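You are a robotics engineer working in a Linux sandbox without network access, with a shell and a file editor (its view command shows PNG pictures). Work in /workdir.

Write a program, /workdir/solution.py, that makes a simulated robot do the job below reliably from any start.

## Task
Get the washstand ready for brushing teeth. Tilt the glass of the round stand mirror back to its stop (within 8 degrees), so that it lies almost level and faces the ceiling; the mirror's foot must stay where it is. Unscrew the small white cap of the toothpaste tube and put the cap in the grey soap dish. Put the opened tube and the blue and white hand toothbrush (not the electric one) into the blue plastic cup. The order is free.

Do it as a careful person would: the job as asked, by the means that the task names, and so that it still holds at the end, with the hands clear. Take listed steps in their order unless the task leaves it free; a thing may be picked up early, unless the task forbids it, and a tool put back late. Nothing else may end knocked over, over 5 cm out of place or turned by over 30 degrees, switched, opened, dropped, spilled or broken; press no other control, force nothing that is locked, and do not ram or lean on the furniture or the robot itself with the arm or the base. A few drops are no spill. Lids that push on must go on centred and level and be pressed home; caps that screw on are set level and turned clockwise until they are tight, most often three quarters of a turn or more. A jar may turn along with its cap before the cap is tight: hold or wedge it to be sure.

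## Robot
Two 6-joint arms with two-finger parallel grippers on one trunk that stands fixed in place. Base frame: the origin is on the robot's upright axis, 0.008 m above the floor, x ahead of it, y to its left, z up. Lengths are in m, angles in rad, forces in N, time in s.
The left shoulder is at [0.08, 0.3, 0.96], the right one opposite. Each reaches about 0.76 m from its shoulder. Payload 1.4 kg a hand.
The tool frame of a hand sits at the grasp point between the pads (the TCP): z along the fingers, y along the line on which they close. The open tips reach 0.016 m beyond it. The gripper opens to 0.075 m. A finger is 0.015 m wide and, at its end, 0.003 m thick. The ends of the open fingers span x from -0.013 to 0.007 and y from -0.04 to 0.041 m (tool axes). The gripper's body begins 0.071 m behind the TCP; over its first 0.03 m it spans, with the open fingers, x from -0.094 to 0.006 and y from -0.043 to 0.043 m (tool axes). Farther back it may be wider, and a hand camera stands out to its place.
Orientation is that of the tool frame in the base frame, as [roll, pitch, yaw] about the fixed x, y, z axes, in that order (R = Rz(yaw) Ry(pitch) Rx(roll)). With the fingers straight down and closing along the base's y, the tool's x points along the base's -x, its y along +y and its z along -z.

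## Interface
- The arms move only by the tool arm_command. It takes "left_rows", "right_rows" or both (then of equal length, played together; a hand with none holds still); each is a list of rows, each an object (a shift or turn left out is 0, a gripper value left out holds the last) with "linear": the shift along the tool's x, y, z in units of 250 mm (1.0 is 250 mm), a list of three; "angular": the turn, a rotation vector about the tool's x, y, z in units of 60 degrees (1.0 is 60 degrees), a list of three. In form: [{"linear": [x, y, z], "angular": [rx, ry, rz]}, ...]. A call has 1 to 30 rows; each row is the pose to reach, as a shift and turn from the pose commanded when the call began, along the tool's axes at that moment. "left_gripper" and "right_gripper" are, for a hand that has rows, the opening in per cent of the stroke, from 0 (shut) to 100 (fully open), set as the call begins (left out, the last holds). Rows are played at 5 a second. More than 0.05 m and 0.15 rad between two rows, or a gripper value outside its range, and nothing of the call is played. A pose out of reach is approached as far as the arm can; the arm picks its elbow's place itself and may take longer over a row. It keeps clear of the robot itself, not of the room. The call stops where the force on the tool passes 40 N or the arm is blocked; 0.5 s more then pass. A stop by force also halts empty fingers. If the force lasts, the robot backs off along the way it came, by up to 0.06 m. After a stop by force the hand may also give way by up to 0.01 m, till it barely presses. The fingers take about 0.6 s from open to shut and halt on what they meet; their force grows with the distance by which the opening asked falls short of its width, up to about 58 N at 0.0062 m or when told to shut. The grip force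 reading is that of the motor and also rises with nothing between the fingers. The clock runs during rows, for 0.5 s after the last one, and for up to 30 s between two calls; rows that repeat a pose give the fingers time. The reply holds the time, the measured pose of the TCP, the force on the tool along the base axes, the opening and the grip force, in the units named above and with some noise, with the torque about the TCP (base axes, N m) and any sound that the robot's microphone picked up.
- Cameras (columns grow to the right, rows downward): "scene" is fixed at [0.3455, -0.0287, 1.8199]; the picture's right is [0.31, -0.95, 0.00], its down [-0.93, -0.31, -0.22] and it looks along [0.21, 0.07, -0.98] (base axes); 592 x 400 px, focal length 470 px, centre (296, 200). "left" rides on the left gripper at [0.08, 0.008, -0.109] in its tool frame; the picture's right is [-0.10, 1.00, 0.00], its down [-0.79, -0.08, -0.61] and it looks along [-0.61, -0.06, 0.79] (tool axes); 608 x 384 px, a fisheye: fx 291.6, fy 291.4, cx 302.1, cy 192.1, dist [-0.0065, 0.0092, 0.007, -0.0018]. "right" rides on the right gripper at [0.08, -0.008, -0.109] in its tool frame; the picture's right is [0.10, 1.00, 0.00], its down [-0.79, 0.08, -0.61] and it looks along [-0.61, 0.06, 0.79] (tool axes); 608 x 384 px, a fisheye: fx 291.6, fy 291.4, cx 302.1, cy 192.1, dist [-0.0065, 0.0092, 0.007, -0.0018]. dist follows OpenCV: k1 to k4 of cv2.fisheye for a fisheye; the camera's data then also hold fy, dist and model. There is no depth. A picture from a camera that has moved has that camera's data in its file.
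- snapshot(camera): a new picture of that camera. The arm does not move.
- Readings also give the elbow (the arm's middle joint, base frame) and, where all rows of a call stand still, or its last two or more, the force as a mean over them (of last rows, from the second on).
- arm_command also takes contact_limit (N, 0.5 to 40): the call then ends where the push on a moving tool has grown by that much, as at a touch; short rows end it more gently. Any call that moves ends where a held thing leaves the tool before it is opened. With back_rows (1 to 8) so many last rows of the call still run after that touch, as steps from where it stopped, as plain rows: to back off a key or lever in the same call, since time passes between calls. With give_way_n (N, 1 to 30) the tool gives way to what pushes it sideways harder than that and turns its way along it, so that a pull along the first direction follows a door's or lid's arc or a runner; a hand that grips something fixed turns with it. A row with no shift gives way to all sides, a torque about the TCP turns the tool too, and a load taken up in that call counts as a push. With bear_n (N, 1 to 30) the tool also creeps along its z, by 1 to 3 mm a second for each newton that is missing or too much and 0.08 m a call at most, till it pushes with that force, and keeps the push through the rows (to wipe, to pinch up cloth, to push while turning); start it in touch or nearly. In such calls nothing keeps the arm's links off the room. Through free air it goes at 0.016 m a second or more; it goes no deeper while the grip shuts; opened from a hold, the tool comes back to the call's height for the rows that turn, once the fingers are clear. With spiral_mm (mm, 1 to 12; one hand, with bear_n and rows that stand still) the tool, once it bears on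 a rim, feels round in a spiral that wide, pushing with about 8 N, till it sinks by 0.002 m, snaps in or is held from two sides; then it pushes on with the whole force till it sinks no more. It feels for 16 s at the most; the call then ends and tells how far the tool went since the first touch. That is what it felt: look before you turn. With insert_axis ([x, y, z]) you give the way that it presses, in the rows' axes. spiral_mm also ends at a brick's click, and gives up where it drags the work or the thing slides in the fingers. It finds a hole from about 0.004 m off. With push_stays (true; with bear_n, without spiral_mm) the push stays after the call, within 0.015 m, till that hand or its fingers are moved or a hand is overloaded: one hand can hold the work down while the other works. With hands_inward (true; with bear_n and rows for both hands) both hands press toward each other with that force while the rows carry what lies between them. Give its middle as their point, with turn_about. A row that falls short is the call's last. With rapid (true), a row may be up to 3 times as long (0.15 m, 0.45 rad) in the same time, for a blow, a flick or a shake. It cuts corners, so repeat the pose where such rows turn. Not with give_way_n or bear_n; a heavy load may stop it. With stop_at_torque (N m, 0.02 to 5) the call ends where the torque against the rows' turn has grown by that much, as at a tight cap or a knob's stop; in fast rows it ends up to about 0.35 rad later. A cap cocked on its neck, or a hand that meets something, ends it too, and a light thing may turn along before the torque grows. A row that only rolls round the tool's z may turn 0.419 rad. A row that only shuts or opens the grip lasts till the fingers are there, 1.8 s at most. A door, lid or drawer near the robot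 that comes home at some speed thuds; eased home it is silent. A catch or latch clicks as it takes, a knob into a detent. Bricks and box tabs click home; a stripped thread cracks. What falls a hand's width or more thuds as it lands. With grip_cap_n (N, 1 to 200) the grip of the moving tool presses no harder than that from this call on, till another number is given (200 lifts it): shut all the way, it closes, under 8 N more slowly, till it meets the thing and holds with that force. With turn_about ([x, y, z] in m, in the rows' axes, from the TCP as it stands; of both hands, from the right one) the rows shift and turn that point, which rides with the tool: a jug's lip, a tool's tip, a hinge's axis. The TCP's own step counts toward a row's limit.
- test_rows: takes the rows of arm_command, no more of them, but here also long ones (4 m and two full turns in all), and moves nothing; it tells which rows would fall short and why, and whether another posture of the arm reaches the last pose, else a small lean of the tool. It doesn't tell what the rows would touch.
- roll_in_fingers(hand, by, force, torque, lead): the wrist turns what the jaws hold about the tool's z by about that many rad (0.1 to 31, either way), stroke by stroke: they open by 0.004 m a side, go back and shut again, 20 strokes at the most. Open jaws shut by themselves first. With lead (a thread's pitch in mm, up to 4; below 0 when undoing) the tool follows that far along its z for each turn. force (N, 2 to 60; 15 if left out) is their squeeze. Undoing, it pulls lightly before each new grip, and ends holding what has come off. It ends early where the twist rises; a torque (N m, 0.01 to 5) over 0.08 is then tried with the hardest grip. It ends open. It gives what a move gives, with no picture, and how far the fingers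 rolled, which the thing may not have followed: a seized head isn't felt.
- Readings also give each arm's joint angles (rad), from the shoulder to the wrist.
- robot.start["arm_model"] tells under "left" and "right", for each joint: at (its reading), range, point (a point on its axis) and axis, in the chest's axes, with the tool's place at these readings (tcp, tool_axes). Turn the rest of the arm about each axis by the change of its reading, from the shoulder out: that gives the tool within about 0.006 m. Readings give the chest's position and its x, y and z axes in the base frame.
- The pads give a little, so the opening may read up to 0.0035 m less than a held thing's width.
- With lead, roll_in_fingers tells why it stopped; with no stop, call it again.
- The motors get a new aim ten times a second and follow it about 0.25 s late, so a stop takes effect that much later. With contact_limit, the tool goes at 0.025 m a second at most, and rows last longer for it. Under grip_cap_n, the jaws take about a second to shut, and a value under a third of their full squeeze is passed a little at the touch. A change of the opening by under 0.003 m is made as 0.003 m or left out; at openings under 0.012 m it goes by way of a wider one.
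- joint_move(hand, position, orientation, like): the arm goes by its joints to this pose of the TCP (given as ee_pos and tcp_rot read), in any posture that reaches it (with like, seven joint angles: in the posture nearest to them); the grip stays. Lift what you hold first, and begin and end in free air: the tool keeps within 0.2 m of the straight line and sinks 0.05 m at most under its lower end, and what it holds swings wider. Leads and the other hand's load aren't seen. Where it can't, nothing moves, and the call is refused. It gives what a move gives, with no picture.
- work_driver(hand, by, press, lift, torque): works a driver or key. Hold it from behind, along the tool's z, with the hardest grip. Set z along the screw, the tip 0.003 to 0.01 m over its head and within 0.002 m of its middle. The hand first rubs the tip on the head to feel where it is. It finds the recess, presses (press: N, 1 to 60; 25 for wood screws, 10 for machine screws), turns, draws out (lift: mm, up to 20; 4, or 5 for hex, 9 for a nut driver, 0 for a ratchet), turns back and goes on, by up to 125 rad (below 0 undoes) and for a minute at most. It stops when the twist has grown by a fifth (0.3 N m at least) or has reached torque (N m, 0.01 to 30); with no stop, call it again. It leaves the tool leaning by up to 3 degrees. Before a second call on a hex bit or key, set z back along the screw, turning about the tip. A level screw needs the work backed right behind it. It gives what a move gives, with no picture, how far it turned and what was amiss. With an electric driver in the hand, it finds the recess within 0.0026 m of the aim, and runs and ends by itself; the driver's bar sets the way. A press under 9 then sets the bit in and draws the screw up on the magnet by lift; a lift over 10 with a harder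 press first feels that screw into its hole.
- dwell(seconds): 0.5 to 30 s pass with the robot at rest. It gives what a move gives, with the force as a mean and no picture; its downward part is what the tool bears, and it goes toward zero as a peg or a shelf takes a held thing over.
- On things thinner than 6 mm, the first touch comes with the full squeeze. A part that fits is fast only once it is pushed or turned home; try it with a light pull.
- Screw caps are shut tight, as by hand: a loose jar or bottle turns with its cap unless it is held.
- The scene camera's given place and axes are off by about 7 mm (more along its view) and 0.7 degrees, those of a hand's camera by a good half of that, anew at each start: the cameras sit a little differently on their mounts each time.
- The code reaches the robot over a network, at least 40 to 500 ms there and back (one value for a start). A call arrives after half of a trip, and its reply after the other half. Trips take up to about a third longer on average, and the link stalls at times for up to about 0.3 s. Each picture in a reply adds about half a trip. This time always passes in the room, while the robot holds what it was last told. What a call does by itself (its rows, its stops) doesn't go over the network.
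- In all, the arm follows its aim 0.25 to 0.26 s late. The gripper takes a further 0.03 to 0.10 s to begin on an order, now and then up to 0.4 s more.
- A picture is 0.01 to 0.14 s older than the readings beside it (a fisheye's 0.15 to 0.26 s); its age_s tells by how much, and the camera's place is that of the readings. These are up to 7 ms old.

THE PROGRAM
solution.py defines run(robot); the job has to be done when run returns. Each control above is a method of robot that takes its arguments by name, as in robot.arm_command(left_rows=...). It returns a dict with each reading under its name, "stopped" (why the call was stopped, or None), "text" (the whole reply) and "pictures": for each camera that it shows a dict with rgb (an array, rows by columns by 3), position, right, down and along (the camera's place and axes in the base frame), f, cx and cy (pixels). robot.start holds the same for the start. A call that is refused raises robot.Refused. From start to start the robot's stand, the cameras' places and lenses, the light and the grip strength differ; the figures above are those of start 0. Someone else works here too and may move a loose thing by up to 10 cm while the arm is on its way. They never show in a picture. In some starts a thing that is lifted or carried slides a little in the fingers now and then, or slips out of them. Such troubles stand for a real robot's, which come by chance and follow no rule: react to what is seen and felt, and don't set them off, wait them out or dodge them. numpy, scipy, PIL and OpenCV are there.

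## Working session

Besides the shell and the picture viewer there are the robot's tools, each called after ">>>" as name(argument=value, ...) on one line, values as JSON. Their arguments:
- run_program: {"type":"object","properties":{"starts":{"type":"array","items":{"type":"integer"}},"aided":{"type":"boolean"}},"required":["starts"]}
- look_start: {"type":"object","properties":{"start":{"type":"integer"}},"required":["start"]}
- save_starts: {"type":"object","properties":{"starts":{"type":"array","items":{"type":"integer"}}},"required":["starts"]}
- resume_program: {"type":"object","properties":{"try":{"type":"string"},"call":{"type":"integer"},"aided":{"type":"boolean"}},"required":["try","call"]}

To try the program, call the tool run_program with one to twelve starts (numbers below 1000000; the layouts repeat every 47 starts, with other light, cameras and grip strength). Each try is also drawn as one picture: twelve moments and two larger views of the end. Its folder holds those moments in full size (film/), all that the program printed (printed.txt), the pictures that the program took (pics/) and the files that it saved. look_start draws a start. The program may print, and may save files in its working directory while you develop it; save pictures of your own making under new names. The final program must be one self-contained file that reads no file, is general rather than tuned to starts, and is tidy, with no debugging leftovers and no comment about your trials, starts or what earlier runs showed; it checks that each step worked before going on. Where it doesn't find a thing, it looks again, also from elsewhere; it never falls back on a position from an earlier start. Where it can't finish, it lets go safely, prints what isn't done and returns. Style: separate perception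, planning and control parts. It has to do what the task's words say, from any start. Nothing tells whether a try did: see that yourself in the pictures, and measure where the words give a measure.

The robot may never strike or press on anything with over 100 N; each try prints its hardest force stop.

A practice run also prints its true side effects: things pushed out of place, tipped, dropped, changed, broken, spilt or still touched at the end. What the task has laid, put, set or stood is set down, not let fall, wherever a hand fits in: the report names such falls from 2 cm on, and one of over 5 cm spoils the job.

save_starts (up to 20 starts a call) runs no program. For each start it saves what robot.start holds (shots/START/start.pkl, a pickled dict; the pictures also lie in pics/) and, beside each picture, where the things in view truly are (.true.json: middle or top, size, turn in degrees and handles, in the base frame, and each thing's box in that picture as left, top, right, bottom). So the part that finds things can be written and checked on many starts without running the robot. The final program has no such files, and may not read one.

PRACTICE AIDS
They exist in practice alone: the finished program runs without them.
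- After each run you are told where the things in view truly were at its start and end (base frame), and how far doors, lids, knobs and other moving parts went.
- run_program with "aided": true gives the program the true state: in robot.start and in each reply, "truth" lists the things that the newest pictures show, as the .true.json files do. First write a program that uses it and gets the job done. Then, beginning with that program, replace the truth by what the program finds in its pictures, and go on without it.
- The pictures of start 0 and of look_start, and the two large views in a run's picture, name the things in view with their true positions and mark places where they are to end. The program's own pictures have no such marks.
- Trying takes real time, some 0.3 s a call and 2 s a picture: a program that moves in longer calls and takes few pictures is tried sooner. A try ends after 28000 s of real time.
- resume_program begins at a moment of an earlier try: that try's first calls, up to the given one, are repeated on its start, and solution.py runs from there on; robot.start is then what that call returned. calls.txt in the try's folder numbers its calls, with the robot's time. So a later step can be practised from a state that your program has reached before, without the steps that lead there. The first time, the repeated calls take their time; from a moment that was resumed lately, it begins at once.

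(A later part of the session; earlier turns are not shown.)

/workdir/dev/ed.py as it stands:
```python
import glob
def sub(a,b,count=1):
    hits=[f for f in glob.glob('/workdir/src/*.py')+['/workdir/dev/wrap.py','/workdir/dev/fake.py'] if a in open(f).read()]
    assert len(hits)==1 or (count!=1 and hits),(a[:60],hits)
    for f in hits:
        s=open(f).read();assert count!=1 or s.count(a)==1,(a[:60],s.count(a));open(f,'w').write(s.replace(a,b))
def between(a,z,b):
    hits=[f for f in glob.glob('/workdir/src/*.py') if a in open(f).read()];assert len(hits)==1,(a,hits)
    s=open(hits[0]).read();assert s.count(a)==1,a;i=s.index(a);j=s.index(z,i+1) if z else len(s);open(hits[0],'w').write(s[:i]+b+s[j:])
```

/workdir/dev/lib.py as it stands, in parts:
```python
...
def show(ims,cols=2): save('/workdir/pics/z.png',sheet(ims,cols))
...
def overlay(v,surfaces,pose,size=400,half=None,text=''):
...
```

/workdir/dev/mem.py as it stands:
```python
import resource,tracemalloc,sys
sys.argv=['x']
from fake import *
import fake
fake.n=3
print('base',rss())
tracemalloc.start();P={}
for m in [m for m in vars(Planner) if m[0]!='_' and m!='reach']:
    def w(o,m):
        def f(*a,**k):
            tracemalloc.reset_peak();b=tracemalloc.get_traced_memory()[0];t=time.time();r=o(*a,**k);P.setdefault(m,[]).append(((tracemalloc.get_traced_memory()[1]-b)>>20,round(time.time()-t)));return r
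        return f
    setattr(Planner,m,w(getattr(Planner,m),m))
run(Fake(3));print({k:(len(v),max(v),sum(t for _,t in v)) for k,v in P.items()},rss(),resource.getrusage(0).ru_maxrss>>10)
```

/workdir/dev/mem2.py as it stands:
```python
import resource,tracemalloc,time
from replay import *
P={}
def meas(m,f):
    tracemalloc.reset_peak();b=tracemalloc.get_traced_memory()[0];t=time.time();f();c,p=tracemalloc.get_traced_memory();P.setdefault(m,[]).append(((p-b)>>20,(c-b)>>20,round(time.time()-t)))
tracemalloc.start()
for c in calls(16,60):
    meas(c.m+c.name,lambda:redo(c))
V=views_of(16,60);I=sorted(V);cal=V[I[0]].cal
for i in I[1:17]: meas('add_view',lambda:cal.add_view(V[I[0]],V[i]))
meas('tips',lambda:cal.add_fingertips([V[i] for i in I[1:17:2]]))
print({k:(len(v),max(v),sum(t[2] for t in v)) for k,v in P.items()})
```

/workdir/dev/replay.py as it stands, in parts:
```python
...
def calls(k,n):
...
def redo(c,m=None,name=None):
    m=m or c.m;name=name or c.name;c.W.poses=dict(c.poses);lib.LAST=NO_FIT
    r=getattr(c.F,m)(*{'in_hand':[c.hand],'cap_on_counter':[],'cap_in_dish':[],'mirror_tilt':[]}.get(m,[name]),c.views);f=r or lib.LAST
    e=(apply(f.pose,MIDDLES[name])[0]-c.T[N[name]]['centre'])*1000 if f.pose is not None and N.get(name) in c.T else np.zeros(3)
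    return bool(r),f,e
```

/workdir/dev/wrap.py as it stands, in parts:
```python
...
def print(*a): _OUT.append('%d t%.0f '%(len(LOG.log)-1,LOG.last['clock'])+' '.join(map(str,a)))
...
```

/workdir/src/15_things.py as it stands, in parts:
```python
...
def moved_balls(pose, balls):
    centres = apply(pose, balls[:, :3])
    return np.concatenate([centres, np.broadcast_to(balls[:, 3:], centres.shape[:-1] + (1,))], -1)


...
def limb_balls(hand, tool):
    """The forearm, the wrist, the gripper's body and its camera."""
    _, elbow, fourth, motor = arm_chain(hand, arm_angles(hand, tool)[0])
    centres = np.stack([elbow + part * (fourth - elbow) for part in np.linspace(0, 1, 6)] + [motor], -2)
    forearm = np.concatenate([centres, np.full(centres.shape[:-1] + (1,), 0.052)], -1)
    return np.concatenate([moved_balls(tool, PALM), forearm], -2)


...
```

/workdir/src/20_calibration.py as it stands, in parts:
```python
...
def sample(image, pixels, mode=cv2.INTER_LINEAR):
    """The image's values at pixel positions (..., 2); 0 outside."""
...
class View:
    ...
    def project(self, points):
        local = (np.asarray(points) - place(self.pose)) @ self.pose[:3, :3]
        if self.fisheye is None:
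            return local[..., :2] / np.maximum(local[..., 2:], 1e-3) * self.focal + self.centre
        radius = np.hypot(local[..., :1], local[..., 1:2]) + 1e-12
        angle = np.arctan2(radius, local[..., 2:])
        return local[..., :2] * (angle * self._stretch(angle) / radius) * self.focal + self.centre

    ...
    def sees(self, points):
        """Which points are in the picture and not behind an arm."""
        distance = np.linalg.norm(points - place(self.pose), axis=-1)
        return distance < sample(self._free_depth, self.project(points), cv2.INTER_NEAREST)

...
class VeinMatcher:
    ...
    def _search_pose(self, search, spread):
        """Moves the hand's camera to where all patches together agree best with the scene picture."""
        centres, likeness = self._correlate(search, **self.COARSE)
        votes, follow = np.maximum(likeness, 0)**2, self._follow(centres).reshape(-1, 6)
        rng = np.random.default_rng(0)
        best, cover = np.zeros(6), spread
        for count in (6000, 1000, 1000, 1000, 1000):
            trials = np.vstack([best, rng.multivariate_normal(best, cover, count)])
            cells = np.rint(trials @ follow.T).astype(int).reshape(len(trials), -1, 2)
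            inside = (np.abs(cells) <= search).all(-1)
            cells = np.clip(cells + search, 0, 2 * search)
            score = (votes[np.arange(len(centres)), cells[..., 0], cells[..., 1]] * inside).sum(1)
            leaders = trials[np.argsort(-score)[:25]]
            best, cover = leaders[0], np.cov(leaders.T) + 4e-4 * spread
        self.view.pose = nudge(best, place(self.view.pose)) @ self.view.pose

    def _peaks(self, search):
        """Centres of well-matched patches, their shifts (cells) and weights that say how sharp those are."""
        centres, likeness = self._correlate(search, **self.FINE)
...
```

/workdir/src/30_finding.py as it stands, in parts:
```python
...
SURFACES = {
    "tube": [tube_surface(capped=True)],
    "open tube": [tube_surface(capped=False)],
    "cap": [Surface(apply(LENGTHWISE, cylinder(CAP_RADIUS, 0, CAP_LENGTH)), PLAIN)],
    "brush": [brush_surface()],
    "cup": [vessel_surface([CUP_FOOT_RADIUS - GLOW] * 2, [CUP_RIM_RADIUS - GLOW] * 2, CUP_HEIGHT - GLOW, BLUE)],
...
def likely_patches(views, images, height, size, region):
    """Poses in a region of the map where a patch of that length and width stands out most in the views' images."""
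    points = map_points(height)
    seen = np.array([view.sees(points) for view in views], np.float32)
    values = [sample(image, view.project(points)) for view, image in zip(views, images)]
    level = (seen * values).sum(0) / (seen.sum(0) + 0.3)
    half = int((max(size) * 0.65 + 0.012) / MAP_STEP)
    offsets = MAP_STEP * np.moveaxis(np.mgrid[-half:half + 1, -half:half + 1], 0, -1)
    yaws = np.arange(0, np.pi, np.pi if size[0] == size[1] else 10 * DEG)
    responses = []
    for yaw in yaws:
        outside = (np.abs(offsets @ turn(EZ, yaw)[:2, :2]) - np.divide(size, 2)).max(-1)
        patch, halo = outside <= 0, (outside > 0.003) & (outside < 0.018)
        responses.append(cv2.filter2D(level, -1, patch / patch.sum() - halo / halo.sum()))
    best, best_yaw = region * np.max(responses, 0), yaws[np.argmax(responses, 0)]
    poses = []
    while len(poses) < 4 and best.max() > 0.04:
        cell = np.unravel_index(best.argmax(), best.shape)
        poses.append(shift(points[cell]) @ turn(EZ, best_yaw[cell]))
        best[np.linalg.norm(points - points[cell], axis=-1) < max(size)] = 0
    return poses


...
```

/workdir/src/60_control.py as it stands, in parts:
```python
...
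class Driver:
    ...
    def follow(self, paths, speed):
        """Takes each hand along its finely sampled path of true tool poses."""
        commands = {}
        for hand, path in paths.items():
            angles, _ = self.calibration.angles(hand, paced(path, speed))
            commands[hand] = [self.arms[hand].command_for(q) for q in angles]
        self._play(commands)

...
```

```bash
cd /workdir/dev; python3 - <<'E'
import sys;sys.path.insert(0,'/workdir/dev')
from ed import *
sub('''    return np.concatenate([centres, np.broadcast_to(balls[:, 3:], centres.shape[:-1] + (1,))], -1)''','''    return np.concatenate([centres, np.broadcast_to(balls[:, 3:], centres.shape[:-1] + (1,))], -1, dtype=np.float32)''')
sub('''np.full(centres.shape[:-1] + (1,), 0.052)], -1)''','''np.full(centres.shape[:-1] + (1,), 0.052)], -1, dtype=np.float32)''')
between('''        rng = np.random.default_rng(0)
        best, cover = np.zeros(6), spread''','''            best, cover = leaders[0]''','''        rng = np.random.default_rng(0)

        def agreement(motions):
            cells = np.rint(motions @ follow.T).astype(int).reshape(len(motions), -1, 2)
            inside = (np.abs(cells) <= search).all(-1)
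            cells = np.clip(cells + search, 0, 2 * search)
            return (votes[np.arange(len(centres)), cells[..., 0], cells[..., 1]] * inside).sum(1)

        best, cover = np.zeros(6), spread
        for count in (6000, 1000, 1000, 1000, 1000):
            trials = np.vstack([best, rng.multivariate_normal(best, cover, count)])
            score = np.concatenate([agreement(batch) for batch in np.array_split(trials, count // 200)])
            leaders = trials[np.argsort(-score)[:25]]
''')
between('''    seen = np.array([view.sees(points) for view in views], np.float32)''','''    half = int((max(size)''','''    total = count = np.zeros(points.shape[:2], np.float32)
    for view, image in zip(views, images):
        seen = view.sees(points)
        total, count = total + seen * sample(image, view.project(points)), count + seen
    level = total / (count + 0.3)
''')
E
(OMP_NUM_THREADS=1 python3 mem.py & OMP_NUM_THREADS=1 python3 mem2.py; wait);  awk '$1>200 && $1<235' ../runs/016_start69/out.txt | cut -c1-140; cat > t2.py <<'E'
from replay import *
ims=[]
for c in calls(16,69):
    if 200<c.i<225 and c.m=='on_counter' and c.name=='brush' and c.views[0].camera=='left':
        ok,f,e=redo(c);print(c.i,ok,f.quality,f.overall)
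        ims+=[overlay(v,SURFACES['brush'],f.pose,size=330,half=70 if v.camera=='scene' else 150,text=f'{c.i} {v.camera}') for v in c.views]
show(ims,3)
E
OMP_NUM_THREADS=1 python3 t2.py
```

```text
base 85
The washstand is ready.
{'mirror_stroke': (1, (3, 0), 0), 'route': (34, (66, 1), 34), 'lookout': (6, (8, 0), 0), 'pick': (2, (38, 0), 0), 'meeting': (4, (56, 1), 1), 'aside': (2, (22, 0), 0), 'lay_in_dish': (1, (17, 0), 0), 'cup_tilts': (2, (0, 0), 0), 'stand_in_cup': (2, (132, 1), 2)} 159 247
{'on_countertube': (2, (148, 57, 2), 3), 'on_counterbrush': (2, (90, 0, 2), 3), 'on_countercup': (10, (48, 0, 1), 1), 'on_countermirror': (2, (48, 0, 2), 3), 'on_counterdish': (5, (91, 0, 2), 6), 'mirror_tiltglass': (1, (17, 10, 0), 0), 'in_handtube': (11, (17, 10, 1), 4), 'cap_in_dishcap': (3, (34, 0, 1), 3), 'in_cuptube': (2, (2, 0, 2), 4), 'in_handbrush': (5, (17, 10, 4), 4), 'in_cupbrush': (1, (0, 0, 0), 0), 'add_view': (16, (35, 0, 1), 16), 'tips': (1, (21, 0, 1), 1)}
204 t397   on_counter brush NO 0.24/0.34 [ 0.467 -0.012  0.778] off [ 0. -1.  1.]
204 t397 Setback: the brush was not seen at its place
212 t422   on_counter brush ok 0.68/0.61 [ 0.463 -0.062  0.778] off [-0.  1. -1.]
220 t445   on_counter brush ok 0.62/0.53 [ 0.464 -0.062  0.778] off [-1. -1.  0.]
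226 t454   enter left  [ 0.2 -0.4  0.7] F [-1.6, 3.0, 2.2] w 0.0354 0.0
229 t460   grip left  [-2.1 -1.2  3.2] F [2.9, -2.5, 4.3] w 0.0142 17.4
233 t462   in_hand brush ok 0.47/0.52 [ 0.462 -0.061  0.824] off [0. 0. 1.] slid 2.0
204 False 0.24002799699071908 0.3375468281376462
220 True 0.6193566380592616 0.5324543236531122
```

View /workdir/pics/z.png

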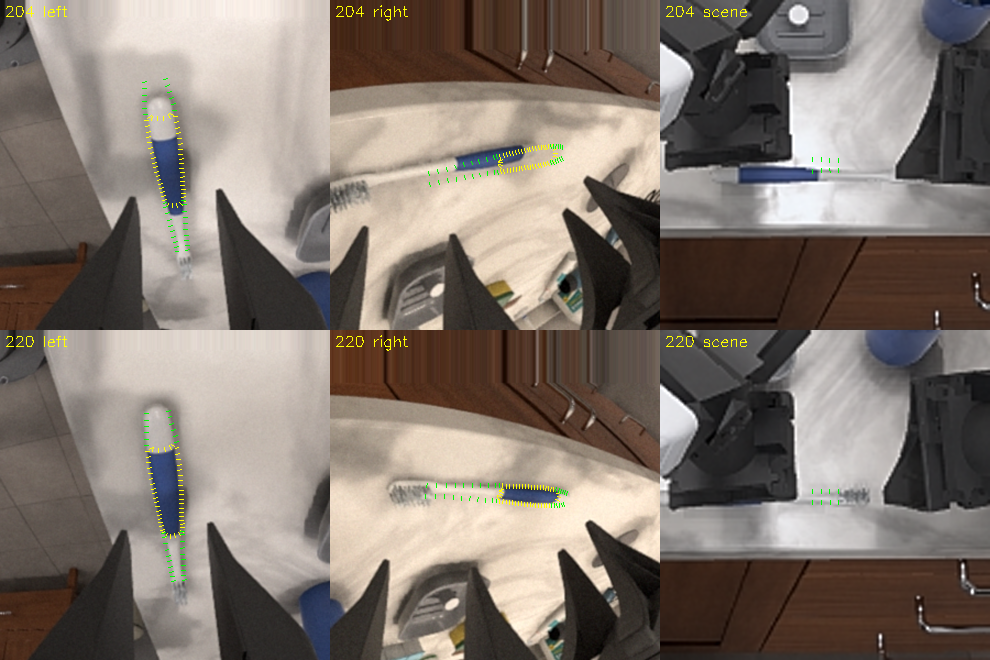

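```bash
cd /workdir && ls src dev && wc -l src/*.py && cat build.sh && grep -n "def stand_in_cup" -A70 src/*.py | head -130
```

```text
dev:
aik.py
cal5_0.npy
cal5_1.npy
cal5_2.npy
cal5b_0.npy
cal5b_1.npy
cal5b_2.npy
cal5c_0.npy
cal5c_1.npy
cal5c_2.npy
caltrue_0.npy
caltrue_1.npy
caltrue_2.npy
cam.py
common.py
ctl0.py
cupstat.py
drop.py
drop2.py
ed.py
errfit.py
evalfind.py
evalmove.py
ex1.py
ex2.py
ex3.py
ex4.py
fake.py
fixmos.py
handerr.py
kin.py
lagchk.py
lib.py
lint.py
m5_0.pkl
m5_1.pkl
m5_2.pkl
mem.py
mem2.py
mosaic.npz
mosaic.py
mosaic2.npz
reach.py
reg.py
replay.py
shapefit.py
survey.py
t1.py
t2.py
t3.py
tc_4.pkl
tc_5_0.pkl
tc_5_1.pkl
tc_5_2.pkl
testcal.py
testcal2.py
testcal3.py
texts.py
tfind.py
tfind2.py
thold.py
tlocal.py
tplan.py
track.py
truecam.py
wrap.py

src:
10_geometry.py
15_things.py
20_calibration.py
30_finding.py
50_planning.py
60_control.py
70_job.py
   184 src/10_geometry.py
   180 src/15_things.py
   355 src/20_calibration.py
   456 src/30_finding.py
   372 src/50_planning.py
   173 src/60_control.py
   491 src/70_job.py
  2211 total
#!/bin/bash
cd /workdir; cat src/[0-8]*.py "$@" > solution.py; python3 -c "import ast;ast.parse(open('solution.py').read())"
src/50_planning.py:342:    def stand_in_cup(self, hand):
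src/50_planning.py-343-        """The poses that the load is to have shortly before the cup, above it and in it, relative to the cup's place.
src/50_planning.py-344-
src/50_planning.py-345-        The load is stood close to the wall, where it stays upright and leaves room for the next one.
src/50_planning.py-346-        """
src/50_planning.py-347-        arm, cup = self.arms[hand], shift(place(self.washstand.poses["cup"]))
src/50_planning.py-348-        shape = SHAPES[arm.load]
src/50_planning.py-349-
src/50_planning.py-350-        def loads(foot_x, foot_y, rim_x, rim_y, yaw):
src/50_planning.py-351-            foot = np.stack([foot_x, foot_y, 0 * yaw], -1)
src/50_planning.py-352-            load = standing(foot, np.stack([rim_x, rim_y, 0 * yaw + CUP_HEIGHT], -1) - foot, yaw)
src/50_planning.py-353-            load = lifted(load, CUP_FLOOR + 2 * HOVER - lowest(moved_balls(load, shape)))
src/50_planning.py-354-            way_in = [load @ shift(out * EX) for out in np.linspace(CUP_HEIGHT + 0.02, 0, 5)]
src/50_planning.py-355-            return np.array([shift([-0.06, 0.04, 0]) @ way_in[0], *way_in])
src/50_planning.py-356-
src/50_planning.py-357-        def score(trials):
src/50_planning.py-358-            poses = cup @ loads(*trials.T)
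src/50_planning.py-359-            before, above, within = poses[[0, 1, -1]] @ inverse(arm.hold)
src/50_planning.py-360-            way, balls = np.array([before, above, within, backed_off(within)]), moved_balls(poses, shape)
src/50_planning.py-361-            from_wall = cup_wall_gap(balls - np.r_[place(cup), 0]).min(0)
src/50_planning.py-362-            from_others = self.washstand.clearance(balls, ("counter", "cup")).min(0)
src/50_planning.py-363-            room = self._room_for(hand, arm_balls(hand, way, arm.width + RELEASE)).min(0)
src/50_planning.py-364-            value = rating(self.reach(hand, *way), (from_wall - 0.001) / 0.005, (from_others + 0.002) / 0.012,
src/50_planning.py-365-                           (room - 0.002) / 0.012)
src/50_planning.py-366-            outward = (unit(trials[:, 2:4]) * (trials[:, :2] + trials[:, 2:4])).sum(1)
src/50_planning.py-367-            return value + 100 * np.minimum(from_others, 0.012) + (70 if arm.load == "tube" else 20) * outward
src/50_planning.py-368-
src/50_planning.py-369-        ranges = [(-0.02, 0.02)] * 2 + [(-0.028, 0.028)] * 2 + [(-np.pi, np.pi)]
src/50_planning.py-370-        return loads(*best_plan(score, ranges, f"to stand the {arm.load} in the cup", count=4000))[[0, 1, -1]]
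src/50_planning.py-371-
src/50_planning.py-372-
```

```bash
cd /workdir && cat src/10_geometry.py src/15_things.py
```

```text
"""Gets a washstand ready for brushing teeth with a two-armed robot.

The file has five parts: geometry, perception, planning, control and the job itself.
Poses are 4x4 matrices in the base frame; lengths are in m, angles in rad, forces in N.
"""
import collections
import contextlib
import functools

import cv2
import numpy as np
from scipy.spatial.transform import Rotation


class StepFailed(Exception):
    """A step did not have the effect that it was meant to have."""


# ======================================================================================
# Geometry: poses and the arms' kinematics
# ======================================================================================

EX, EY, EZ = np.eye(3)
DEG = np.pi / 180
HANDS = ("left", "right")
SIDE = {"left": 1, "right": -1}
OTHER = {"left": "right", "right": "left"}


def unit(v):
    v = np.asarray(v, float)
    return v / (np.linalg.norm(v, axis=-1, keepdims=True) + 1e-12)


def make_pose(rot, pos):
    rot, pos = np.asarray(rot, float), np.asarray(pos, float)
    pose = np.zeros(np.broadcast_shapes(rot.shape[:-2], pos.shape[:-1]) + (4, 4))
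    pose[..., :3, :3], pose[..., :3, 3], pose[..., 3, 3] = rot, pos, 1
    return pose


def shift(vector):
    return make_pose(np.eye(3), vector)


def turn(axis, angle=1.0):
    rotvec = np.asarray(axis, float) * np.asarray(angle, float)[..., None]
    rot = Rotation.from_rotvec(rotvec.reshape(-1, 3)).as_matrix()
    return make_pose(rot.reshape(rotvec.shape[:-1] + (3, 3)), np.zeros(3))


def nudge(six, about=(0, 0, 0)):
    """The motion that turns by six[3:] about a point and shifts by six[:3]."""
    about = np.asarray(about, float)
    return shift(about + six[:3]) @ turn(six[3:]) @ shift(-about)


def inverse(pose):
    return np.linalg.inv(pose)


def place(pose):
    return pose[..., :3, 3]


def axis(pose, i):
    return pose[..., :3, i]


def apply(pose, points):
    """Points (n, 3) moved by one pose, or by each of many."""
    return np.atleast_2d(points) @ np.swapaxes(pose[..., :3, :3], -1, -2) + pose[..., None, :3, 3]


def difference(a, b):
    """Shift and rotation vector, in base axes, that take pose b to pose a."""
    return np.r_[place(a) - place(b), Rotation.from_matrix(a[:3, :3] @ b[:3, :3].T).as_rotvec()]


def aimed(z, y, pos=(0, 0, 0)):
    """The pose with this z axis whose y axis is nearest to y."""
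    z, y = np.broadcast_arrays(unit(z), y)
    x = unit(np.cross(y, z))
    return make_pose(np.stack([x, np.cross(z, x), z], -1), pos)


def heading(angle):
    angle = np.asarray(angle, float)
    return np.stack([np.cos(angle), np.sin(angle), 0 * angle], -1)


def standing(foot, along, yaw):
    """The pose at the foot whose x axis points along and whose y axis is nearest to that yaw."""
    return aimed(along, heading(yaw), foot) @ turn(EY, -np.pi / 2)


def bearing(vector):
    return np.arctan2(vector[..., 1], vector[..., 0])


def skew(v):
    return np.cross(np.eye(3), np.asarray(v)[..., None, :])


def grid(*values):
    """All combinations of the values, as one flat array for each argument."""
    return [g.ravel() for g in np.meshgrid(*values, indexing="ij")]


ARM_ROOT = {hand: np.array([0.06, 0.3 * SIDE[hand], 0.96]) for hand in HANDS}
SHOULDER_OUT, UPPER_ARM, WRIST_LINK, HAND_LENGTH, FINGER_OFFSET = 0.02, 0.264, 0.0741, 0.1662, 0.044
FOREARM, FOREARM_BEND = np.hypot(0.245, 0.06), np.arctan2(0.06, 0.245)
JOINT_LOW = np.array([-1.6, -0.8, 0.55, -1.35, 0.25, -2.0])
JOINT_HIGH = np.array([1.6, 1.9, 2.8, 1.52, 2.89, 2.0])


def arm_chain(hand, q):
    """The tool's pose and the places of elbow, fourth joint and fifth motor at the joint angles q.

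    Both arms count their joints like the right one here.
    """
    q = np.asarray(q, float)
    out, across = heading(q[..., 0]), heading(q[..., 0] + np.pi / 2)
    q2, q3, q4, q5, q6 = (q[..., i, None] for i in range(1, 6))
    shoulder = ARM_ROOT[hand] + SHOULDER_OUT * out
    elbow = shoulder + UPPER_ARM * (np.sin(q2) * out + np.cos(q2) * EZ)
    lean = q2 + q3 - FOREARM_BEND
    fourth = elbow + FOREARM * (np.sin(lean) * out + np.cos(lean) * EZ)
    pitch = q2 + q3 + q4 - np.pi / 2
    ahead, up = np.cos(pitch) * out - np.sin(pitch) * EZ, np.sin(pitch) * out + np.cos(pitch) * EZ
    wrist = fourth + WRIST_LINK * ahead
    z = np.sin(q5) * ahead + np.cos(q5) * across
    x = -np.cos(q6) * up - np.sin(q6) * np.cross(z, up)
    tool = make_pose(np.stack([x, np.cross(z, x), z], -1), wrist + HAND_LENGTH * z + FINGER_OFFSET * x)
    return tool, elbow, fourth, wrist + 0.05 * up


def arm_angles(hand, tool):
    """Joint angles for a tool pose, and how far the arm could still stretch (below 0: too far)."""
    x, z = axis(tool, 0), axis(tool, 2)
    wrist = place(tool) - HAND_LENGTH * z - FINGER_OFFSET * x - ARM_ROOT[hand]
    q1 = bearing(wrist)
    out, across = heading(q1), heading(q1 + np.pi / 2)
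    pitch = np.arctan2(-z[..., 2], (z * out).sum(-1))
    q5 = np.arccos(np.clip((z * across).sum(-1), -1, 1))
    up = np.sin(pitch)[..., None] * out + np.cos(pitch)[..., None] * EZ
    q6 = np.arctan2(-(x * np.cross(z, up)).sum(-1), -(x * up).sum(-1))
    ahead = (wrist * out).sum(-1) - SHOULDER_OUT - WRIST_LINK * np.cos(pitch)
    above = wrist[..., 2] + WRIST_LINK * np.sin(pitch)
    span = np.hypot(ahead, above)
    at_shoulder = np.arccos(np.clip((UPPER_ARM**2 + span**2 - FOREARM**2) / (2 * UPPER_ARM * span), -1, 1))
    at_elbow = np.arccos(np.clip((UPPER_ARM**2 + FOREARM**2 - span**2) / (2 * UPPER_ARM * FOREARM), -1, 1))
    q2 = np.arctan2(ahead, above) - at_shoulder
    q3 = np.pi - at_elbow + FOREARM_BEND
    return np.stack([q1, q2, q3, pitch + np.pi / 2 - q2 - q3, q5, q6], -1), UPPER_ARM + FOREARM - span


def arm_sag(q):
    """How far gravity bends each joint beyond its reading."""
    q2, q3, q4, q5 = (q[..., i] for i in range(1, 5))
    pitch = q2 + q3 + q4 - np.pi / 2
    upper, fore = UPPER_ARM * np.sin(q2), FOREARM * np.sin(q2 + q3 - FOREARM_BEND)
    hand = (WRIST_LINK + 0.08 * np.sin(q5)) * np.cos(pitch)
    return np.stack([0 * q2, 0.024 * (upper + 0.6 * fore + 0.4 * hand), 0.014 * (fore + 0.7 * hand),
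                     0.037 * hand, 0.008 * np.cos(q5) * np.sin(pitch), 0 * q2], -1)


def maximise(score, low, high, count=2000, rounds=5, seed=0, start=None):
    """Random search in a box, narrowing round the best trials. Gives the best trial and its score."""
    rng = np.random.default_rng(seed)
    low, high = np.asarray(low, float), np.asarray(high, float)
    trials = rng.uniform(low, high, (count, len(low)))
    if start is not None:
        trials[0] = start
    scores = score(trials)
    for k in range(rounds):
        best = np.argsort(-scores)[:max(4, 32 >> k)]
        fresh = trials[rng.choice(best, max(count // 6, 200))]
        steps = rng.normal(size=fresh.shape) * (rng.random(fresh.shape) < 0.6)
        fresh = np.clip(fresh + steps * (high - low) * 0.12 * 0.6**k, low, high)
        trials, scores = np.vstack([trials[best], fresh]), np.r_[scores[best], score(fresh)]
    return trials[scores.argmax()], scores.max()


# ======================================================================================
# Geometry: the shapes of the hands and the things
# ======================================================================================
# Shapes are sets of balls, rows of (x, y, z, radius). The x axis of the tube runs from its crimp
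# to its nozzle and its y axis along the crimp; that of the cap from its open end to its top;
# that of the brush from the end of its handle to its head, with the bristles along z.
# Cup, dish and mirror have their origins on the counter; the mirror's glass tilts about y.

TUBE_SHOULDER, TUBE_LENGTH, TUBE_RADIUS, CRIMP_HALF_WIDTH = 0.144, 0.158, 0.0093, 0.0183
CAP_SEAT, CAP_LENGTH, CAP_RADIUS = 0.149, 0.017, 0.0087
BRUSH_LENGTH = 0.19
CUP_HEIGHT, CUP_FOOT_RADIUS, CUP_RIM_RADIUS, CUP_FLOOR = 0.1, 0.0273, 0.0357, 0.004
DISH_HALF, DISH_CORNER, DISH_HEIGHT, DISH_FLOOR = np.array([0.0625, 0.045]), 0.025, 0.024, 0.008
MIRROR_FOOT_RADIUS, MIRROR_PIVOT, MIRROR_RADIUS, MIRROR_STOP = 0.0555, 0.118, 0.0687, 80 * DEG
GLASS_THICKNESS = 0.007
STROKE, TIP_REACH, PAD_MIDDLE = 0.075, 0.016, -0.002


def tube_section(along):
    """Half width and half thickness of the tube at that distance from its crimp."""
    part = np.clip(np.asarray(along) / TUBE_SHOULDER, 0, 1)
    return CRIMP_HALF_WIDTH + (TUBE_RADIUS - CRIMP_HALF_WIDTH) * part, 0.0005 + (TUBE_RADIUS - 0.0005) * part


def tube_balls():
    along, side = grid(np.linspace(0.003, TUBE_SHOULDER - 0.005, 12), [0, -0.5, 0.5, -1, 1])
    width, thickness = tube_section(along)
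    body = np.c_[along, side * (width - thickness), 0 * along, thickness + 0.001]
    return np.vstack([body[(along < 0.075) | (np.abs(side) != 0.5)], [TUBE_LENGTH, 0, 0, 0.011]])


NO_BALLS = np.zeros((0, 4))
SHAPES = {"tube": tube_balls(),
          "cap": np.array([[CAP_LENGTH / 2, 0, 0, 0.011]]),
          "brush": np.array([[x, 0, 0, 0.006] for x in np.linspace(0.006, BRUSH_LENGTH - 0.006, 20)]
                            + [[0.175, 0, 0.005, 0.01]])}
MIDDLES = {"tube": TUBE_LENGTH / 2 * EX, "cap": CAP_LENGTH / 2 * EX, "brush": BRUSH_LENGTH / 2 * EX,
           "cup": CUP_HEIGHT / 2 * EZ, "dish": DISH_HEIGHT / 2 * EZ, "mirror": MIRROR_PIVOT / 2 * EZ}
FINGER = np.array([(x, r, z, r) for z, r, xs in (
    (0.014, 0.002, (0.003, -0.006)), (0.004, 0.004, (0.001, -0.008, -0.016)), (-0.008, 0.006, (-0.001, -0.014, -0.027)),
    (-0.022, 0.009, (-0.003, -0.02, -0.038)), (-0.042, 0.016, (-0.009, -0.035, -0.06))) for x in xs])
PALM = np.array([(x, y, -0.068, 0.021) for x in (-0.012, -0.046, -0.08) for y in (-0.044, -0.015, 0.015, 0.044)]
                + [(-0.044, 0, -0.095, 0.035), (-0.044, 0, -0.125, 0.035), (-0.044, 0, -0.166, 0.055),
                   (0.082, 0, -0.116, 0.028), (0.05, 0, -0.12, 0.016), (0.02, 0, -0.12, 0.016)])


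def moved_balls(pose, balls):
    centres = apply(pose, balls[:, :3])
    return np.concatenate([centres, np.broadcast_to(balls[:, 3:], centres.shape[:-1] + (1,))], -1, dtype=np.float32)


def finger_balls(tool, width):
    finger = FINGER + [0, width / 2, 0, 0]
    return moved_balls(tool, np.vstack([finger, finger * [1, -1, 1, 1]]))


def limb_balls(hand, tool):
    """The forearm, the wrist, the gripper's body and its camera."""
    _, elbow, fourth, motor = arm_chain(hand, arm_angles(hand, tool)[0])
    centres = np.stack([elbow + part * (fourth - elbow) for part in np.linspace(0, 1, 6)] + [motor], -2)
    forearm = np.concatenate([centres, np.full(centres.shape[:-1] + (1,), 0.052)], -1, dtype=np.float32)
    return np.concatenate([moved_balls(tool, PALM), forearm], -2)


def arm_balls(hand, tool, width):
    return np.concatenate([finger_balls(tool, width), limb_balls(hand, tool)], -2)


def gap(some, others):
    """The distance between two sets of balls."""
    x, y, z, radii = np.moveaxis(some, -1, 0).astype(np.float32, order="C")
    nearest = np.inf
    for ball in np.moveaxis(others, (-2, -1), (0, 1)).astype(np.float32)[..., None]:
        nearest = np.minimum(nearest, np.sqrt((x - ball[0])**2 + (y - ball[1])**2 + (z - ball[2])**2) - ball[3])
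    return (nearest - radii).min(-1)


def sight_gap(eyes, points, balls):
    """How far each line from an eye to a point passes the nearest ball, not counting balls round the eye."""
    sight, centres = (points - eyes)[..., None, :], balls[:, :3] - eyes[..., None, :]
    part = np.clip((sight * centres).sum(-1) / (sight**2).sum(-1), 0, 1)
    gaps = np.linalg.norm(centres - part[..., None] * sight, axis=-1) - balls[:, 3]
    return np.where(np.linalg.norm(centres, axis=-1) > balls[:, 3] + 0.005, gaps, 1).min(-1, initial=1)


def cup_radius(height):
    return np.interp(height, [0, CUP_HEIGHT], [CUP_FOOT_RADIUS, CUP_RIM_RADIUS])


def cup_wall_gap(balls):
    """The distance of balls in the cup's frame from its thin wall, on either side of it."""
    x, y, z, radius = np.moveaxis(balls, -1, 0)
    return (np.hypot(np.hypot(x, y) - cup_radius(z) + 0.001, np.maximum(z - CUP_HEIGHT, 0)) - 0.001 - radius).min(-1)


def dish_outline_distance(xy):
    """How far points in the dish's frame lie outside its rim, seen from above."""
    corner = np.abs(xy) - DISH_HALF + DISH_CORNER
    return np.linalg.norm(np.maximum(corner, 0), axis=-1) + np.minimum(corner.max(-1), 0) - DISH_CORNER


MAP_STEP, FARTHEST_PICK = 0.002, 0.76
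MAP_XY = np.stack(np.meshgrid(np.arange(0.25, 1.1, MAP_STEP), np.arange(-0.7, 0.7, MAP_STEP), indexing="ij"), -1)


def map_points(height):
    """A level grid over all that the arms can reach or see well."""
    return np.dstack([MAP_XY, np.full(MAP_XY.shape[:2], height)])


def look_up(table, points):
    """The values that a map has under the points."""
    cells = np.rint((points[..., :2] - MAP_XY[0, 0]) / MAP_STEP).astype(int)
    cells = np.clip(cells, 0, np.array(table.shape) - 1)
    return table[cells[..., 0], cells[..., 1]]


class Washstand:
    """What is known of the counter and the things on it.

    Two maps tell how far each place is inside the counter's edge and from anything that lay there at first.
    A thing has a pose only while it rests at a known place; fallen tells where things left a hand.
    """

    def __init__(self, counter, edge_distances, free_distances):
        self.counter, self.edge_distances, self.free_distances = counter, edge_distances, free_distances
        self.poses, self.fallen = {}, {}
        self.mirror_tilt, self.capped = 0.0, True

    def middle(self, name):
        return apply(self.poses[name], MIDDLES[name])[0]

    def _local(self, name, points):
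        return (points - place(self.poses[name])) @ self.poses[name][:3, :3]

    def over_dish(self, points):
        if "dish" not in self.poses:
            return np.zeros(points.shape[:-1], bool)
        return dish_outline_distance(self._local("dish", points)[..., :2]) < -0.006

    def dish_holds(self, name):
        return name in self.poses and bool(self.over_dish(self.middle(name)))

    def cup_holds(self, name):
        if name not in self.poses or "cup" not in self.poses:
            return False
        foot = place(self.poses[name]) - place(self.poses["cup"])
        return np.hypot(*foot[:2]) < CUP_RIM_RADIUS and foot[2] < CUP_HEIGHT / 2 and self.poses[name][2, 0] > 0.6

    def screens(self, skip=()):
        """Balls that stand for the cup and the mirror's tilted glass, which hide what is behind them."""
        shapes = {"mirror": np.c_[0.045 * heading(np.arange(6) * np.pi / 3) + MIRROR_PIVOT * EZ, np.full(6, 0.028)],
                  "cup": np.array([[0, 0, 0.02, 0.03], [0, 0, 0.05, 0.034], [0, 0, 0.08, 0.04]])}
        return np.vstack([NO_BALLS] + [moved_balls(self.poses[name], balls) for name, balls in shapes.items()
                                       if name in self.poses and name not in skip])

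    def _distance(self, name, points):
        local = self._local(name, points)
        radius, height = np.hypot(local[..., 0], local[..., 1]), local[..., 2]
        if name == "cup":
            return np.maximum(radius - cup_radius(height), height - CUP_HEIGHT)
        if name == "dish":
            outside = dish_outline_distance(local[..., :2]) + 0.004
            return np.hypot(outside, np.maximum(height - DISH_HEIGHT + 0.004, 0)) - 0.004
        above = height - MIRROR_PIVOT - 0.01 - MIRROR_RADIUS * np.cos(self.mirror_tilt)
        return np.maximum(radius - MIRROR_RADIUS - 0.012, above)

    def clearance(self, balls, skip=()):
        """The distance of the balls from the counter and from all things but those to skip."""
        gaps = [np.ones(balls.shape[:-2])]
        if "counter" not in skip:
            gaps.append((balls[..., 2] - balls[..., 3]).min(-1) - self.counter)
        for name in set(self.poses) - set(skip):
            if name in SHAPES:
                gaps.append(gap(balls, moved_balls(self.poses[name], SHAPES[name])))
            else:
                gaps.append((self._distance(name, balls[..., :3]) - balls[..., 3]).min(-1))
        return np.min(gaps, 0)
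```

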